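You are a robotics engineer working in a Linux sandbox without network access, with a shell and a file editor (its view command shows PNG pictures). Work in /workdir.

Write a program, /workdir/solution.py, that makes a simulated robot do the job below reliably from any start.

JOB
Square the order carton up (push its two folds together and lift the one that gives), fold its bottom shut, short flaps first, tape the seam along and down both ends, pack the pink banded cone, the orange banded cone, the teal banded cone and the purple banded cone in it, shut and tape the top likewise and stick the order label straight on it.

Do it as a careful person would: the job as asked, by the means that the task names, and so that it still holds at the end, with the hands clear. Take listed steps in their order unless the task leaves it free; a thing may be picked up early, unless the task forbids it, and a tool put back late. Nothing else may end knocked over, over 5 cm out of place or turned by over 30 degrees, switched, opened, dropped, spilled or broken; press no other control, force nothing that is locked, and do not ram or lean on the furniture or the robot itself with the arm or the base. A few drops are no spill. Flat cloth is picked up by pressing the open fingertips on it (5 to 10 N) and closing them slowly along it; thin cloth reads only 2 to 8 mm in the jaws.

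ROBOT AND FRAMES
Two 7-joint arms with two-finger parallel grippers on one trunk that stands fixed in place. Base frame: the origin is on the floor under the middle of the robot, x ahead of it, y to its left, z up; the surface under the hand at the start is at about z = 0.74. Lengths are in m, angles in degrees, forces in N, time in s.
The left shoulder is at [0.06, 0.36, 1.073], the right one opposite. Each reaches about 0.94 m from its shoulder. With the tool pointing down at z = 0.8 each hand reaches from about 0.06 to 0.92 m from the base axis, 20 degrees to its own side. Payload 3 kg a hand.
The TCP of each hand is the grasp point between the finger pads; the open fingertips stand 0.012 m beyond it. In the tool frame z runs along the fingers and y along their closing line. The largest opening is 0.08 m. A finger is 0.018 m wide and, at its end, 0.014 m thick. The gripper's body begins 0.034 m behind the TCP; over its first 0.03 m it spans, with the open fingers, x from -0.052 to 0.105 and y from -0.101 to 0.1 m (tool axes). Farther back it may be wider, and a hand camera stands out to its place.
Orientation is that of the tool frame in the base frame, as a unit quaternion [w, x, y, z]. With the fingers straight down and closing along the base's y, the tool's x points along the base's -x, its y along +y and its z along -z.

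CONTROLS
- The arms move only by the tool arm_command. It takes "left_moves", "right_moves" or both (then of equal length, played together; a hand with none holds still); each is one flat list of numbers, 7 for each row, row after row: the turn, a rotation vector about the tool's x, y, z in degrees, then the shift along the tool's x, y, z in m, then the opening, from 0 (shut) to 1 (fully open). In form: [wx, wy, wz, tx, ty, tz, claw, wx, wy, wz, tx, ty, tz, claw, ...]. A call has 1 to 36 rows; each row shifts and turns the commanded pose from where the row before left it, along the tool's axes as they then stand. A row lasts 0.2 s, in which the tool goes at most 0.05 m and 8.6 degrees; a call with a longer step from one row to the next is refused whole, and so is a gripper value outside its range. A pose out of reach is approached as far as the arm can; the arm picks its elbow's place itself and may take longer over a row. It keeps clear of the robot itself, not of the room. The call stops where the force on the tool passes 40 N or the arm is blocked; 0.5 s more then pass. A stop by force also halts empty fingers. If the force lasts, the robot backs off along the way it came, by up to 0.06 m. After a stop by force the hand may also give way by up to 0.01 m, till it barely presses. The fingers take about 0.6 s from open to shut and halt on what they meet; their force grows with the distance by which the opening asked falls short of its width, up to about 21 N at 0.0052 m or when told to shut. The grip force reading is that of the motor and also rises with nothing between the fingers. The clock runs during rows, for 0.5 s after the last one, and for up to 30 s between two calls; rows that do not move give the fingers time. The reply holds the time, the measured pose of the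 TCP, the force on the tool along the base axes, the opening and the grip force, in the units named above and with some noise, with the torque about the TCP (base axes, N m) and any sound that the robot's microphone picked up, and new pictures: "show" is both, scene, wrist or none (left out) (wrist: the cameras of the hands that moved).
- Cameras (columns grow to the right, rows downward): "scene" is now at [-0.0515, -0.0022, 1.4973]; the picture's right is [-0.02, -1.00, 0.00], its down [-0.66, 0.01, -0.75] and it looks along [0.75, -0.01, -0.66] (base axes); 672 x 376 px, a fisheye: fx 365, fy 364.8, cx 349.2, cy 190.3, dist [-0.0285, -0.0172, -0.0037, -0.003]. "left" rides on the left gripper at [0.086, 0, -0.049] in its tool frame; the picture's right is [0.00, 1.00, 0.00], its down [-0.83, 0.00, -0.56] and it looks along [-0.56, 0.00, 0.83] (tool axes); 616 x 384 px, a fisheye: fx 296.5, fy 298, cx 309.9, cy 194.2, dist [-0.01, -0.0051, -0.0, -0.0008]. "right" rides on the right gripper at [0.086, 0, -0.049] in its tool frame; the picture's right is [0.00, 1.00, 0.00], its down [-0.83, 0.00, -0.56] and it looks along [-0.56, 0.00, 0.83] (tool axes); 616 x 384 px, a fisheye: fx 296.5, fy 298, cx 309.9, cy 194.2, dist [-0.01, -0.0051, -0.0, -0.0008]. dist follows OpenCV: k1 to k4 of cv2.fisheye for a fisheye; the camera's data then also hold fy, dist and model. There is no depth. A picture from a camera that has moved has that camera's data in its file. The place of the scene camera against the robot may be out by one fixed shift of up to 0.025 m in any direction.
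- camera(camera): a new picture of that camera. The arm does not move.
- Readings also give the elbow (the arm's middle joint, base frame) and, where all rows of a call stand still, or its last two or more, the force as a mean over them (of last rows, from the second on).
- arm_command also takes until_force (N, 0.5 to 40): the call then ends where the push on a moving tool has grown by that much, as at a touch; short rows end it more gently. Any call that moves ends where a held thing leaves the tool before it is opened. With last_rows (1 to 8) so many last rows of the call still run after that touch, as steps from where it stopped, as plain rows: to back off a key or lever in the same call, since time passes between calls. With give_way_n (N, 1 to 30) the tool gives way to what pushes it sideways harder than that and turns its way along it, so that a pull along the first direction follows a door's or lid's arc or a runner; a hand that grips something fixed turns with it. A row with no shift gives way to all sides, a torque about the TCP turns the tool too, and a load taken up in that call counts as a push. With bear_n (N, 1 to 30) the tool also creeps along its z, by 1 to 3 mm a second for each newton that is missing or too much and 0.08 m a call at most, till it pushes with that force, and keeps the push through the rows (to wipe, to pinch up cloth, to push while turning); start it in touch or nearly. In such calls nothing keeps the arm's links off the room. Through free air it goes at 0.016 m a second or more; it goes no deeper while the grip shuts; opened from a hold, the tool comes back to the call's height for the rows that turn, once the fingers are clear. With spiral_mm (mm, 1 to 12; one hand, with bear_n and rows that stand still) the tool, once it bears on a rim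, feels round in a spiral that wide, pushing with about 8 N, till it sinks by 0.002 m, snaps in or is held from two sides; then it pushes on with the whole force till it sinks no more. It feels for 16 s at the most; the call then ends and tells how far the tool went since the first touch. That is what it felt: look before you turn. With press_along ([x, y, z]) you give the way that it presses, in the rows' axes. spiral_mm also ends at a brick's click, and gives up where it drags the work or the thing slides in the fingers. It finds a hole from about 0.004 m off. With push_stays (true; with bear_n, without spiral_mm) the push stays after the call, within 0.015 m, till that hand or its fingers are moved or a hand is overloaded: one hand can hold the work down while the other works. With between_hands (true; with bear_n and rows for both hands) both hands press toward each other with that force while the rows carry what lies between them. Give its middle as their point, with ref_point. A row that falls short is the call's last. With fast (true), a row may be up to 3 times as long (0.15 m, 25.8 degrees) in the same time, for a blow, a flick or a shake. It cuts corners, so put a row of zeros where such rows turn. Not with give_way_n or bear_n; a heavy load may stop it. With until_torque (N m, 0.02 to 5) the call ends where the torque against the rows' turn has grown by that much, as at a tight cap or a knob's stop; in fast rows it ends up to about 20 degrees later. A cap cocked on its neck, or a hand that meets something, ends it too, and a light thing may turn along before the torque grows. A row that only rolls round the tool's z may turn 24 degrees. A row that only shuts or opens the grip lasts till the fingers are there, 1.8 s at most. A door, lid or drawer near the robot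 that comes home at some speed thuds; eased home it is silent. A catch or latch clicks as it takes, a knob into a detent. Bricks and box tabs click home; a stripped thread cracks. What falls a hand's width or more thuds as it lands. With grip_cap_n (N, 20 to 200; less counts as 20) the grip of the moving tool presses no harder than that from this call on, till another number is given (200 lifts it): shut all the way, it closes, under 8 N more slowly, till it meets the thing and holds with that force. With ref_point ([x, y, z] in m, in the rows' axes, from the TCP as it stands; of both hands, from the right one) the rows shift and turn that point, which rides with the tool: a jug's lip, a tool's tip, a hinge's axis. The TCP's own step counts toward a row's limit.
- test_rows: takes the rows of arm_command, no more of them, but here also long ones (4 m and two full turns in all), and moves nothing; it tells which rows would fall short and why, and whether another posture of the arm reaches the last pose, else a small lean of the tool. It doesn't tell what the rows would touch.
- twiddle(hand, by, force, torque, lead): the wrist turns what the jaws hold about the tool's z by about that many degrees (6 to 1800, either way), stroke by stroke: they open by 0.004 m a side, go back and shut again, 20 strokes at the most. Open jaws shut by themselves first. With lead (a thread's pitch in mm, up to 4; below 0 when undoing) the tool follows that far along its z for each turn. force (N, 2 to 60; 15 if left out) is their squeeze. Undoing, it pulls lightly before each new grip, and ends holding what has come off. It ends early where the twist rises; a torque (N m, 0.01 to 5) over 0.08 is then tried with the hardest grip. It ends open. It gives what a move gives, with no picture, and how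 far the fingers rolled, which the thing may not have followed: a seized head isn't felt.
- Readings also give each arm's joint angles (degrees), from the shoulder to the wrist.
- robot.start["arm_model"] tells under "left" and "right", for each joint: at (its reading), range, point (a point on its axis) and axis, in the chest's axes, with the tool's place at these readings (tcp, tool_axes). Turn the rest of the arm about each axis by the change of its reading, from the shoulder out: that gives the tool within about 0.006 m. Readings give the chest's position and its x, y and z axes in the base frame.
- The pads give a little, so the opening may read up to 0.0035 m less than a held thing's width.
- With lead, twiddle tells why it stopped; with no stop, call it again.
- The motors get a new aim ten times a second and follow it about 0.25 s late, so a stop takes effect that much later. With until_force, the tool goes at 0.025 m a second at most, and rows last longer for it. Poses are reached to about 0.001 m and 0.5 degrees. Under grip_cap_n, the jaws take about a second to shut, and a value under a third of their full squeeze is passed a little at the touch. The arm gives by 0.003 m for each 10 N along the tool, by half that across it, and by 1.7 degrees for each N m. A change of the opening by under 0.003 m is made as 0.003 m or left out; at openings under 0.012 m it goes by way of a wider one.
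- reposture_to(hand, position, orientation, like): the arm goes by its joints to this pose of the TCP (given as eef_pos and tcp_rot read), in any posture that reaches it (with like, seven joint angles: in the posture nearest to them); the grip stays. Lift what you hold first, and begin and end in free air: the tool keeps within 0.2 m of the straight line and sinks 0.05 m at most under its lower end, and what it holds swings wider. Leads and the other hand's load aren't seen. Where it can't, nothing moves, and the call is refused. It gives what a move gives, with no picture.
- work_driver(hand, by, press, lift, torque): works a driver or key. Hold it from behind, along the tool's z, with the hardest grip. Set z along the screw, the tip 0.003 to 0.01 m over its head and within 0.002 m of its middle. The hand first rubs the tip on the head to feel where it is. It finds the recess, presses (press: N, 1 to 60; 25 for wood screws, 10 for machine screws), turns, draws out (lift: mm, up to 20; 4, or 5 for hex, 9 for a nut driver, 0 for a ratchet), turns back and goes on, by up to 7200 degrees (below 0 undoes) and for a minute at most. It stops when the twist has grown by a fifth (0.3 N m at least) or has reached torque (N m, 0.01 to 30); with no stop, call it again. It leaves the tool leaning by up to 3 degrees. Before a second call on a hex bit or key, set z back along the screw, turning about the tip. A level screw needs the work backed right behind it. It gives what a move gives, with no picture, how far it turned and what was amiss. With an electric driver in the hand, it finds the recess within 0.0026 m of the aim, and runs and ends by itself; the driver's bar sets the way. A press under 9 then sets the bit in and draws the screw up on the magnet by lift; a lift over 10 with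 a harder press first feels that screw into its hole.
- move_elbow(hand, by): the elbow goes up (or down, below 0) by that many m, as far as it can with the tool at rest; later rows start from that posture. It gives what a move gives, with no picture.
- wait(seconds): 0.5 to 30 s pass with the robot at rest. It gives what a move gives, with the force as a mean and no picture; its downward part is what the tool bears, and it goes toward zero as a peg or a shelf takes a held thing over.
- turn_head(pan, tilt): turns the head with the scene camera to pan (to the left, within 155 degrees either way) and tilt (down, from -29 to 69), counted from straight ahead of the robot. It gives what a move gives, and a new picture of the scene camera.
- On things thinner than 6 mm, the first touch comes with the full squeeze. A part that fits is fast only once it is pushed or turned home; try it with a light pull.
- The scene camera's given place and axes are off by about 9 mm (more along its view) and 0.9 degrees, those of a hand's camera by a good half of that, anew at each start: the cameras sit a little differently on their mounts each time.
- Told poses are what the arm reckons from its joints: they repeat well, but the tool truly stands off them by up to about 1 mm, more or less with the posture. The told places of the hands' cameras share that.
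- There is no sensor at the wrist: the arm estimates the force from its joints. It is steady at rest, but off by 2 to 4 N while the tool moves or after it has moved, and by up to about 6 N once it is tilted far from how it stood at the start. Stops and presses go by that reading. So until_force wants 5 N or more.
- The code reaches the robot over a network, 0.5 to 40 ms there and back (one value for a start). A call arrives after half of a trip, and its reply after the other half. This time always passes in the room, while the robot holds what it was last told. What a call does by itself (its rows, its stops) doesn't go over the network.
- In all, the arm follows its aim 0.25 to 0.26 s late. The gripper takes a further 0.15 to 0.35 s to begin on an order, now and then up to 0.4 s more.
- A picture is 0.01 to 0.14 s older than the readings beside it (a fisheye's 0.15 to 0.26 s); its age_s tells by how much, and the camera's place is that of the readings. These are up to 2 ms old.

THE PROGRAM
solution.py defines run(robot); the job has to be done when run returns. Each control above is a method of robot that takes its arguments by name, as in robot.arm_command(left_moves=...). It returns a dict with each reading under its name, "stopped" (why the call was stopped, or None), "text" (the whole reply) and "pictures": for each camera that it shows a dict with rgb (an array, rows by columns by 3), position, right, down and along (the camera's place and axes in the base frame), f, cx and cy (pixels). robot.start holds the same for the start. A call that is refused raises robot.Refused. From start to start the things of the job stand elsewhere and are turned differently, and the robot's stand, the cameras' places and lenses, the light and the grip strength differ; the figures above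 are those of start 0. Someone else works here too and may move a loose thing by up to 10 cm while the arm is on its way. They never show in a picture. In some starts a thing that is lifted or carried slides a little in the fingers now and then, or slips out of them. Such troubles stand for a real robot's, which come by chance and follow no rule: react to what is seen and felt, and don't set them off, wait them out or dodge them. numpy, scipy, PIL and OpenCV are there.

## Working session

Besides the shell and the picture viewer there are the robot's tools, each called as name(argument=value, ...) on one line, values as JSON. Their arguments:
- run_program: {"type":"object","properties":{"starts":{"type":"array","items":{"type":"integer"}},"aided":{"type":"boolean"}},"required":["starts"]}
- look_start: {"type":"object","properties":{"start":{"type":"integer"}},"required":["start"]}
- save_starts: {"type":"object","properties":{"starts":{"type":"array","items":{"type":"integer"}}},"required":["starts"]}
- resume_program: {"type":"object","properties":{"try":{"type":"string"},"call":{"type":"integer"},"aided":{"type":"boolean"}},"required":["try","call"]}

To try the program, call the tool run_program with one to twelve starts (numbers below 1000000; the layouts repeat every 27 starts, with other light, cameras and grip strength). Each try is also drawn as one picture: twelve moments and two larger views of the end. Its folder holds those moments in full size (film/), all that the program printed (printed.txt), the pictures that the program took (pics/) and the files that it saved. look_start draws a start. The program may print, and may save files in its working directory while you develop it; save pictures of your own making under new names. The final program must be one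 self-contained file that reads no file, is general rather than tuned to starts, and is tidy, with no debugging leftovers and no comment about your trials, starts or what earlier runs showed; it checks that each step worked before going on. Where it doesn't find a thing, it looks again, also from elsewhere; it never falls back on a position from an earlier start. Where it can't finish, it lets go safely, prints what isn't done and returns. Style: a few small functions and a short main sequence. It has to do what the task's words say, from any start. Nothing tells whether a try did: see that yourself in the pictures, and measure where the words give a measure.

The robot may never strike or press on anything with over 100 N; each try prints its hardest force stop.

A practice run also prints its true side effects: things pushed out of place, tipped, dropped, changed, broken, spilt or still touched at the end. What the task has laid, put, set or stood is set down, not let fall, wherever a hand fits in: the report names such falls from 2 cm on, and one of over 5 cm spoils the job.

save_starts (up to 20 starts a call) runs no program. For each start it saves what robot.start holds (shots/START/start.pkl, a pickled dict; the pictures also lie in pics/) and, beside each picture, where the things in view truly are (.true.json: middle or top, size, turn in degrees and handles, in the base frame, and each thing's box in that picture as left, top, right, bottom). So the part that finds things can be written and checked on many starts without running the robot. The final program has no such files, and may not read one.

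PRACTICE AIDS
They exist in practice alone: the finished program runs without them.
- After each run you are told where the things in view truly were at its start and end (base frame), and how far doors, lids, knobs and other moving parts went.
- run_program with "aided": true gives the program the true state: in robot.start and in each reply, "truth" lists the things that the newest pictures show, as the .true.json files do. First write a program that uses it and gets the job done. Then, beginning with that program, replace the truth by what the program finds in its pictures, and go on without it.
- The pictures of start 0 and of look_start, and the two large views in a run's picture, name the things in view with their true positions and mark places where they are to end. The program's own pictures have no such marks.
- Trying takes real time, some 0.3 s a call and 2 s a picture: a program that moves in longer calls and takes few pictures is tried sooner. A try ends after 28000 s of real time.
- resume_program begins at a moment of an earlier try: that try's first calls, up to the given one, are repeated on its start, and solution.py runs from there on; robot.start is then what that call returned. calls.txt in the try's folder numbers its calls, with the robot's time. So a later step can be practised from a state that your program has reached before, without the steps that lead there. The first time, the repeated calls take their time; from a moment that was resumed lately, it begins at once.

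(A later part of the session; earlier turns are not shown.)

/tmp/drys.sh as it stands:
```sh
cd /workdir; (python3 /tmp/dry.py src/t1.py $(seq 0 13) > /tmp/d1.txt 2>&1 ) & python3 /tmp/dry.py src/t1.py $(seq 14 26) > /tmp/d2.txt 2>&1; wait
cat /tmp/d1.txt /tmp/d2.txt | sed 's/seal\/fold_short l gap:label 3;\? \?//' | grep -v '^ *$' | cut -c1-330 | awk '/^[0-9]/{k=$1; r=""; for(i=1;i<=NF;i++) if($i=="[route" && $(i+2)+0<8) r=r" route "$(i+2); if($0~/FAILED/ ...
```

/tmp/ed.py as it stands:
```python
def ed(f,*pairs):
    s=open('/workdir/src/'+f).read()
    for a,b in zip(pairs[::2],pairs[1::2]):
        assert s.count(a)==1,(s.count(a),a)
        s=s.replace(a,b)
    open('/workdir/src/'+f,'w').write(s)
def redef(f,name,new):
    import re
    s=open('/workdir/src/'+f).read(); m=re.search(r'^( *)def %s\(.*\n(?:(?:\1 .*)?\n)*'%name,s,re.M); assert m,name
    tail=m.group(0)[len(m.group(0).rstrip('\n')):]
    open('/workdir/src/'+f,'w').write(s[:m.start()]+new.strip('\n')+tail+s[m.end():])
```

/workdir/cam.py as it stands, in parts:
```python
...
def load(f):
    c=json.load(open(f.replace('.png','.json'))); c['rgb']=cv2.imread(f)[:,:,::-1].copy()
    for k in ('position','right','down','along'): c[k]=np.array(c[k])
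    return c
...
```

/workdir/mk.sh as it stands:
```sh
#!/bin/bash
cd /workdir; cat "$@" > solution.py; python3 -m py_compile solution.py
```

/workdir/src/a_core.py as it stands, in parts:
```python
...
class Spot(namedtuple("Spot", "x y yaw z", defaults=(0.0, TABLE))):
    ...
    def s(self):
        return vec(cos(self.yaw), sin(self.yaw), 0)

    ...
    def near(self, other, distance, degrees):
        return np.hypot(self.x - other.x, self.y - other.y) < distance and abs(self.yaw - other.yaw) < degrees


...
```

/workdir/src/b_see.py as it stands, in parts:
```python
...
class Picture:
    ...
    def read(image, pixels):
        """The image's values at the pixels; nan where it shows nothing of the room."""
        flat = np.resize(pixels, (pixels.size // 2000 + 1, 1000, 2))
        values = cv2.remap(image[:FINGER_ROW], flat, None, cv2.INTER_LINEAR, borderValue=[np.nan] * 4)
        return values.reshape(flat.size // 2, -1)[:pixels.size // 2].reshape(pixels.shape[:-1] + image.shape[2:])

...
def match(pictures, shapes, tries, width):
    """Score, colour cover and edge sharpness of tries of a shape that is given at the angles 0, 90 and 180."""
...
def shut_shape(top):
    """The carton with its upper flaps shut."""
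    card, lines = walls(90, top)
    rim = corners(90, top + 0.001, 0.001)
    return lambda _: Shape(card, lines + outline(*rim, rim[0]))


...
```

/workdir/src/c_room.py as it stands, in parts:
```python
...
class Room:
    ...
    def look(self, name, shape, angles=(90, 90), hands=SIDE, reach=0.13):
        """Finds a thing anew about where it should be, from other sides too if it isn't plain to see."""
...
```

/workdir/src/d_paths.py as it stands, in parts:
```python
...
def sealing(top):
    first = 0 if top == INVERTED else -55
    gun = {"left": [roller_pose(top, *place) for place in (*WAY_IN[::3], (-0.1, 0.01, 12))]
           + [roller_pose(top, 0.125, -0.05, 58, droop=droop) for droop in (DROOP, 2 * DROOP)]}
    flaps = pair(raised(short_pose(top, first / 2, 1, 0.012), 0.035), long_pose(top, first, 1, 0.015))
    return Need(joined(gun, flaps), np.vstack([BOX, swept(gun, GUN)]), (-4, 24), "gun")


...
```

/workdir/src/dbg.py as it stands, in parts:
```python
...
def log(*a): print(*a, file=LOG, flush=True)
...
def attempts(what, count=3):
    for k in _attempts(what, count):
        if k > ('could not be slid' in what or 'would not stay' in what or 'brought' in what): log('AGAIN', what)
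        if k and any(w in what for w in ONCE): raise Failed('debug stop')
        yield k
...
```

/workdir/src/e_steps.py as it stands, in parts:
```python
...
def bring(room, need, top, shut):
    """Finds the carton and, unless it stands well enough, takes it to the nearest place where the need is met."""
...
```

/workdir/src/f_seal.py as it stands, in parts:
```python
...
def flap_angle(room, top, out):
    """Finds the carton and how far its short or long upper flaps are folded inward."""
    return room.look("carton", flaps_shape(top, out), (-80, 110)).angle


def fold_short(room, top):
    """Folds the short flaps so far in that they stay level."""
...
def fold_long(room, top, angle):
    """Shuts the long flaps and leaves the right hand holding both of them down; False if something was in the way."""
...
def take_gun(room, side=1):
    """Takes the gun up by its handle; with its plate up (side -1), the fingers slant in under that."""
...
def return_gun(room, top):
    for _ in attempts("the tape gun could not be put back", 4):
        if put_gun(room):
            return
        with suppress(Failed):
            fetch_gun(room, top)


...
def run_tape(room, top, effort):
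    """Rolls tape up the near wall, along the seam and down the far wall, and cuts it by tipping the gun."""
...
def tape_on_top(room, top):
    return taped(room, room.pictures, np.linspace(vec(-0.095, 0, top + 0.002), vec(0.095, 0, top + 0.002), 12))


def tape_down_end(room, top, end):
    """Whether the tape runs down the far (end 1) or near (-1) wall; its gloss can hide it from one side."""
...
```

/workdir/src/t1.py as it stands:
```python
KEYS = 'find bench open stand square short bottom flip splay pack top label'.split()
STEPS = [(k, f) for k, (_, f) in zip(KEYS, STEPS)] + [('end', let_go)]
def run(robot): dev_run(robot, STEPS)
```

View /workdir/v/a.png

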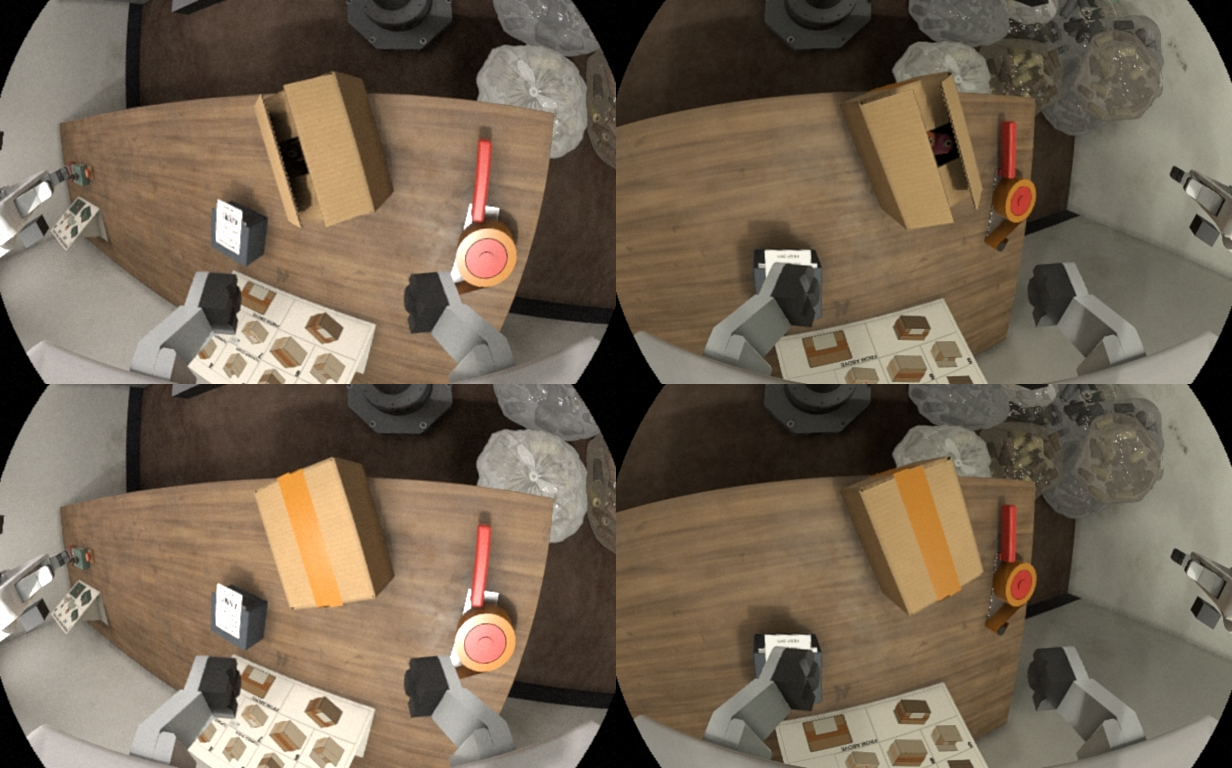

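```bash
cd /workdir && sed -n 305,330p runs/101_start3006/log.txt | cut -c1-150; echo; grep -A16 "^  slip" runs/101_start3006/log.txt | grep -A15 -E "slip" | awk '/slip/{n++} n==5' | cut -c1-150
```

```text
[653 1137] bear_down/press | r 592,24,880 e0,-1,4 a0 F5,-1,9 o80 
[654 1138] bear_down/press | r 592,24,879 e0,-1,9 a0 F2,-3,18 o80 
[655 1139] bear_down/press | r 592,24,879 e0,-1,11 a0 F0,-4,24 o80 
[656 1139] bear_down/press | r 592,24,879 e0,-1,12 a0 F0,-4,24 o80 
[657 1140] bear_down/press | r 592,24,879 e0,-1,13 a0 F-1,-5,26 o80 
[658 1142] seal/fold_long | l 506,172,1000 e0,-1,1 a0 F-2,-3,0 o80 
  fit seal/look [97, 98] card 547,43,18.4 a90 c0.88 s0.49 guess 543,19,13.6
[672 1164] take_gun/approach | l 708,311,990 e0,-1,0 a0 F0,-2,-1 o64 
  fit take_gun/approach [99] red 802,283,2.1 a0 c1.00 s0.69 guess 801,282,2.0
[675 1167] seal/take_gun | l 611,309,825 e0,0,0 a0 F-1,-2,-1 o64 
[676 1170] seal/take_gun | l 618,308,769 e-1,0,-1 a0 F0,-1,-2 o64 
[677 1172] seal/take_gun | l 619,308,770 e-1,0,0 a0 F-1,-1,-2 o22 
[678 1173] seal/take_gun | l 619,308,870 e0,0,0 a0 F0,-2,-6 o22 
[679 1176] seal/take_gun | l 620,309,1070 e1,0,0 a0 F0,-2,-7 o22 
  slip -0.9 mm 7.9 deg grip 43.6
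[685 1185] run_tape/roll | l 379,-14,994 e1,-1,0 a0 F0,-1,-2 o22 T0.28 O21.8 
[686 1186] along_wall/roll | l 390,-10,993 e-2,-1,-1 a3 F-8,-4,-2 o22 T-1.00 O22.1  heard: rip
[687 1188] along_wall/roll | l 390,-9,1012 e-2,-1,-2 a2 F-8,-4,-3 o22 T-0.97 O22.1  heard: rip
[688 1189] along_wall/roll | l 391,-9,1032 e-1,-1,-2 a3 F-6,-4,-7 o22 T-0.95 O22.1  heard: rip
[689 1191] onto_top/roll | l 396,-8,1063 e1,0,0 a0 F1,0,-4 o22 T0.31 O21.8 
[690 1192] onto_top/roll | l 413,-2,1063 e1,0,0 a0 F0,-2,-3 o22 T0.23 O21.8 
[691 1193] onto_top/press | l 413,-2,1060 e1,0,0 a0 F0,0,-3 o22 
[692 1194] onto_top/press | l 413,-2,1057 e1,0,-1 a0 F0,-1,-3 o22 
[693 1194] onto_top/press | l 413,-2,1056 e1,0,0 a0 F0,0,0 o22 
[694 1195] onto_top/press | l 413,-2,1055 e1,0,2 a1 F-1,0,5 o22 
[695 1196] run_tape/roll | l 421,0,1051 e1,0,1 a1 F-1,0,5 o22 T0.58 O21.8 

  slip -1.7 mm 8.7 deg grip 42.8
[783 1347] run_tape/roll | l 378,-16,993 e1,0,0 a0 F0,0,-3 o22 T0.25 O21.8 
[784 1348] along_wall/roll | l 390,-12,992 e-2,-1,-2 a3 F-10,-2,-3 o23 T-1.12 O23.1  heard: rip
[785 1350] along_wall/roll | l 390,-12,1011 e-2,-1,-2 a3 F-7,-4,-6 o23 T-1.24 O23.1  heard: rip
[786 1351] along_wall/roll | l 390,-12,1032 e-1,-2,-1 a3 F-8,-2,-5 o23 T-1.25 O23.1  heard: rip
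[787 1354] onto_top/roll | l 394,-10,1063 e0,-1,1 a0 F1,0,-5 o22 T0.28 O21.8  heard: rip
[788 1355] onto_top/roll | l 412,-4,1063 e0,-1,0 a0 F0,-1,-6 o22 T0.30 O21.8 
[789 1356] onto_top/press | l 412,-4,1060 e0,0,0 a0 F-1,-2,-2 o22 
[790 1356] onto_top/press | l 411,-4,1058 e0,-1,0 a0 F0,-2,-2 o22 
[791 1357] onto_top/press | l 412,-4,1057 e0,0,0 a0 F-1,-1,-3 o22 
[792 1358] onto_top/press | l 411,-4,1056 e0,-1,1 a0 F-1,-2,1 o22 
[793 1359] run_tape/roll | l 419,-1,1052 e-1,0,2 a0 F-2,0,4 o22 T0.36 O21.8  heard: rip
[794 1360] seal/run_tape | r 568,-17,901 e0,0,1 a0 F3,3,0 o80 
[795 1361] seal/run_tape | r 568,-17,881 e0,0,1 a0 F0,1,2 o80 
[796 1362] bear_down/press | r 568,-17,880 e0,0,6 a0 F-4,0,16 o80 
[797 1363] bear_down/press | r 568,-17,880 e0,0,9 a0 F-5,-1,20 o80 
--
```

```bash
cd /workdir && sed -n 292,305p runs/101_start3006/log.txt | cut -c1-190; python3 - <<'E'
import pickle,glob
from PIL import Image
im=Image.new('RGB',(1232,768))
fs=[glob.glob('runs/101_start3006/p%03d_*.pkl'%n)[0] for n in (95,96,97,98)]
for i,f in enumerate(fs): im.paste(Image.fromarray(pickle.load(open(f,'rb'))['data']['rgb']),(616*(i%2),384*(i//2)))
im.save('v/a.png')
E
```

```text
[605 1051] pack/put_cone | r 545,-32,833 e1,1,1 a0 F1,-2,-2 o64 
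[606 1052] pack/put_cone | r 544,-31,1043 e0,1,1 a0 F0,-4,-2 o64 
[612 1064] pack/overhead | r 541,7,1111 e0,-1,0 a0 F1,0,-1 o64 
===== top after call 614
  fit flap_angle/look [91, 92] card 541,17,15.6 a-48 c0.87 s0.57 guess 540,16,15.7
  fit flap_angle/look [93, 94] card 545,18,14.0 a-24 c0.87 s0.51 guess 541,17,15.6
[635 1097] seal/fold_short | l 745,50,909 e0,-1,0 a0 F0,-2,1 o80 | r 345,-14,908 e0,1,0 a0 F0,-1,-1 o80 
[636 1102] seal/fold_short | l 658,29,971 e1,-1,1 a0 F0,-2,-2 o80 | r 432,8,970 e0,1,0 a0 F-1,-3,-3 o80 
  fit flap_angle/look [95, 96] card 543,19,13.6 a90 c1.00 s0.54 guess 545,18,14.0
[649 1129] seal/fold_long | l 508,162,888 e0,-1,0 a0 F0,0,0 o80 | r 578,-125,888 e0,0,0 a0 F2,2,0 o80 
[650 1132] seal/fold_long | l 532,66,878 e0,-1,3 a0 F-1,-2,8 o80 | r 556,-29,881 e1,0,7 a0 F4,0,16 o80 
[651 1134] seal/fold_long | l 533,65,880 e2,-3,8 a0 F3,-4,15 o80 | r 554,-26,887 e0,-1,5 a0 F0,-1,8 o80 
[652 1136] seal/fold_long | r 592,24,884 e1,-1,2 a1 F5,-4,4 o80 
[653 1137] bear_down/press | r 592,24,880 e0,-1,4 a0 F5,-1,9 o80 
```

View /workdir/v/a.png

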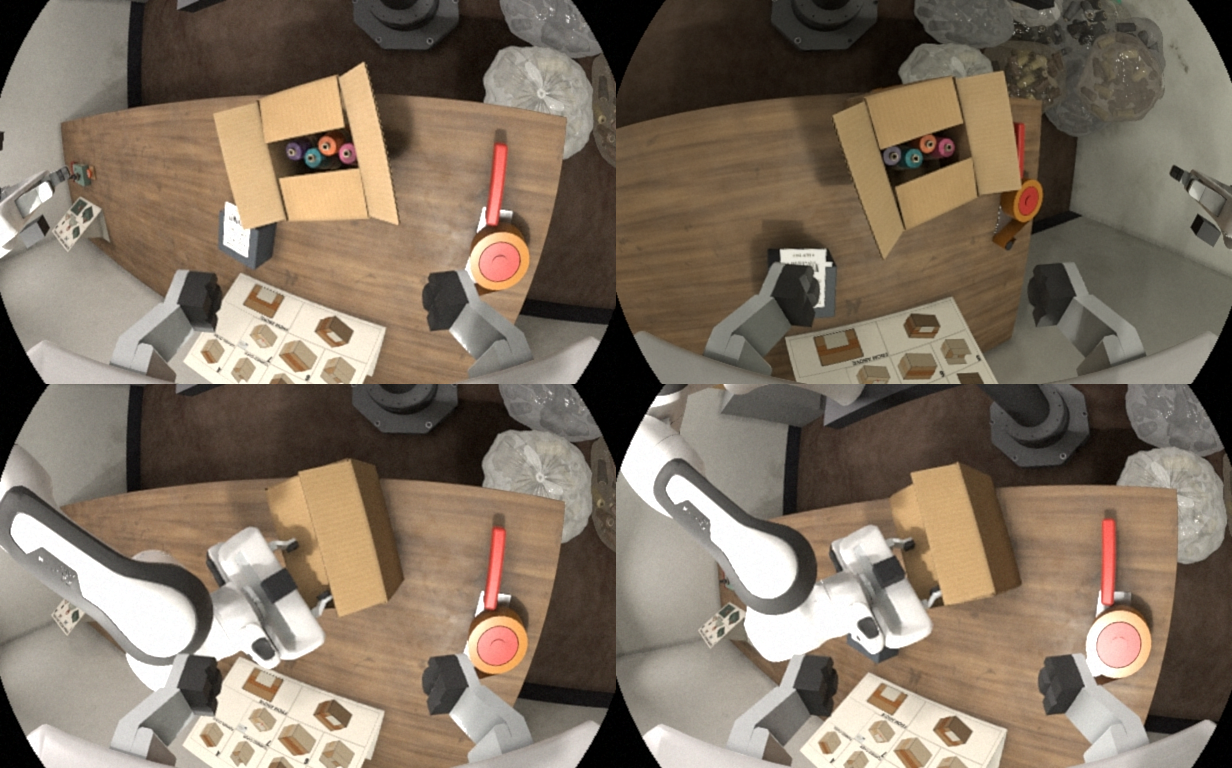

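```bash
cd /workdir && python3 - <<'E'
import glob,re,numpy as np
D=[]
for f in glob.glob('runs/*/log.txt'):
    n=int(f.split('/')[1].split('_')[0])
    if n<80: continue
    L=open(f).read().split('\n')
    for i,l in enumerate(L):
        m=re.match(r'  fit seal/look .* card (-?\d+),(-?\d+),(-?[\d.]+) a90 c([\d.]+) s([\d.]+) guess (-?\d+),(-?\d+),(-?[\d.]+)',l)
        if m and 'fold_long' in L[i-1]:
            v=list(map(float,m.groups())); D.append((round(np.hypot(v[0]-v[5],v[1]-v[6])),round(v[2]-v[7],1),v[3],v[4],f.split('/')[1]))
D.sort(); print(len(D)); print(np.percentile([d[0] for d in D],[50,75,90,95])); print(*D[-14:],sep='\n')
E
```

```text
57
[ 5.   7.   9.4 11.2]
(8, 0.0, 1.0, 0.44, '095_start2002')
(8, 0.5, 0.93, 0.41, '098_start2008')
(8, 0.9, 0.95, 0.44, '101_start3006')
(8, 1.7, 0.95, 0.43, '095_start2005')
(9, 0.3, 0.95, 0.4, '095_start2008')
(9, 1.3, 0.94, 0.43, '098_start2005')
(9, 1.4, 0.96, 0.42, '101_start2998')
(9, 1.8, 0.97, 0.41, '101_start2997')
(10, -0.2, 0.98, 0.39, '095_start2024')
(10, 1.1, 0.96, 0.42, '100_start213')
(11, 1.7, 0.96, 0.39, '101_start2999')
(12, 3.1, 0.95, 0.44, '095_start2017')
(13, 1.2, 0.96, 0.45, '100_start2012')
(24, 4.8, 0.88, 0.49, '101_start3006')
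```

```bash
cd /workdir && python3 - <<'E'
exec(open('/tmp/ed.py').read())
redef('f_seal.py', 'seal', '''
def seal(room, top):
    """Shuts and tapes the carton's upper end, short flaps first."""
    bot, begun, effort = room.bot, False, 0
    for _ in attempts("the seam could not be taped", 5):
        bot.pinning = None
        if begun:
            bring(room, sealing(top), top, shut=True)
        angle = 40 if begun else flap_angle(room, top, Y)
        if angle < 30:
            fold_short(room, top)
        if not fold_long(room, top, angle):
            continue
        begun, aimed_at = True, room.spots["carton"]
        if not room.look("carton", shut_shape(top), hands=["left"], reach=0.03).spot.near(aimed_at, 0.016, 8):
            continue    # the carton has slid, so the right hand may miss one flap
        with suppress(Failed):
            take_gun(room)
            run_tape(room, top, effort)
            effort += 4
        bot.pinning = None
        return_gun(room, top)
        room.look("carton", shut_shape(top))
        if tape_on_top(room, top) and all(tape_down_end(room, top, end) for end in (-1, 1)):
            return
''')
E
./mk.sh src/[a-z]_*.py src/dbg.py src/t1.py; timeout 500 bash /tmp/drys.sh 2>&1 | tail -32 | cut -c1-200
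```

```text
 Traceback (most recent call last):
   File "/tmp/dry.py", line 58, in <module>
     for n,fn in STEPS[1:]: fn(room)
                            ~~^^^^^^
   File "/workdir/src/e_steps.py", line 116, in clear_bench
     axes = pick_cone(room, colour, 0.075, choices, place)
   File "/workdir/src/e_steps.py", line 25, in pick_cone
     spot = room.approach(colour, cone_shape(colour), "right", lambda spot: (spot.at(z=0.14), axes))
   File "/tmp/dry.py", line 40, in dappr
     def dappr(s,name,hand,hover,shape=None): s.bot.move({hand:hover(s.spots[name])}); return s.spots[name]
                                                               ~~~~~^^^^^^^^^^^^^^^
 TypeError: 'str' object is not callable
 Traceback (most recent call last):
   File "/tmp/dry.py", line 58, in <module>
     for n,fn in STEPS[1:]: fn(room)
                            ~~^^^^^^
   File "/workdir/src/e_steps.py", line 116, in clear_bench
     axes = pick_cone(room, colour, 0.075, choices, place)
   File "/workdir/src/e_steps.py", line 25, in pick_cone
     spot = room.approach(colour, cone_shape(colour), "right", lambda spot: (spot.at(z=0.14), axes))
   File "/tmp/dry.py", line 40, in dappr
     def dappr(s,name,hand,hover,shape=None): s.bot.move({hand:hover(s.spots[name])}); return s.spots[name]
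                                                               ~~~~~^^^^^^^^^^^^^^^
 TypeError: 'str' object is not callable
```

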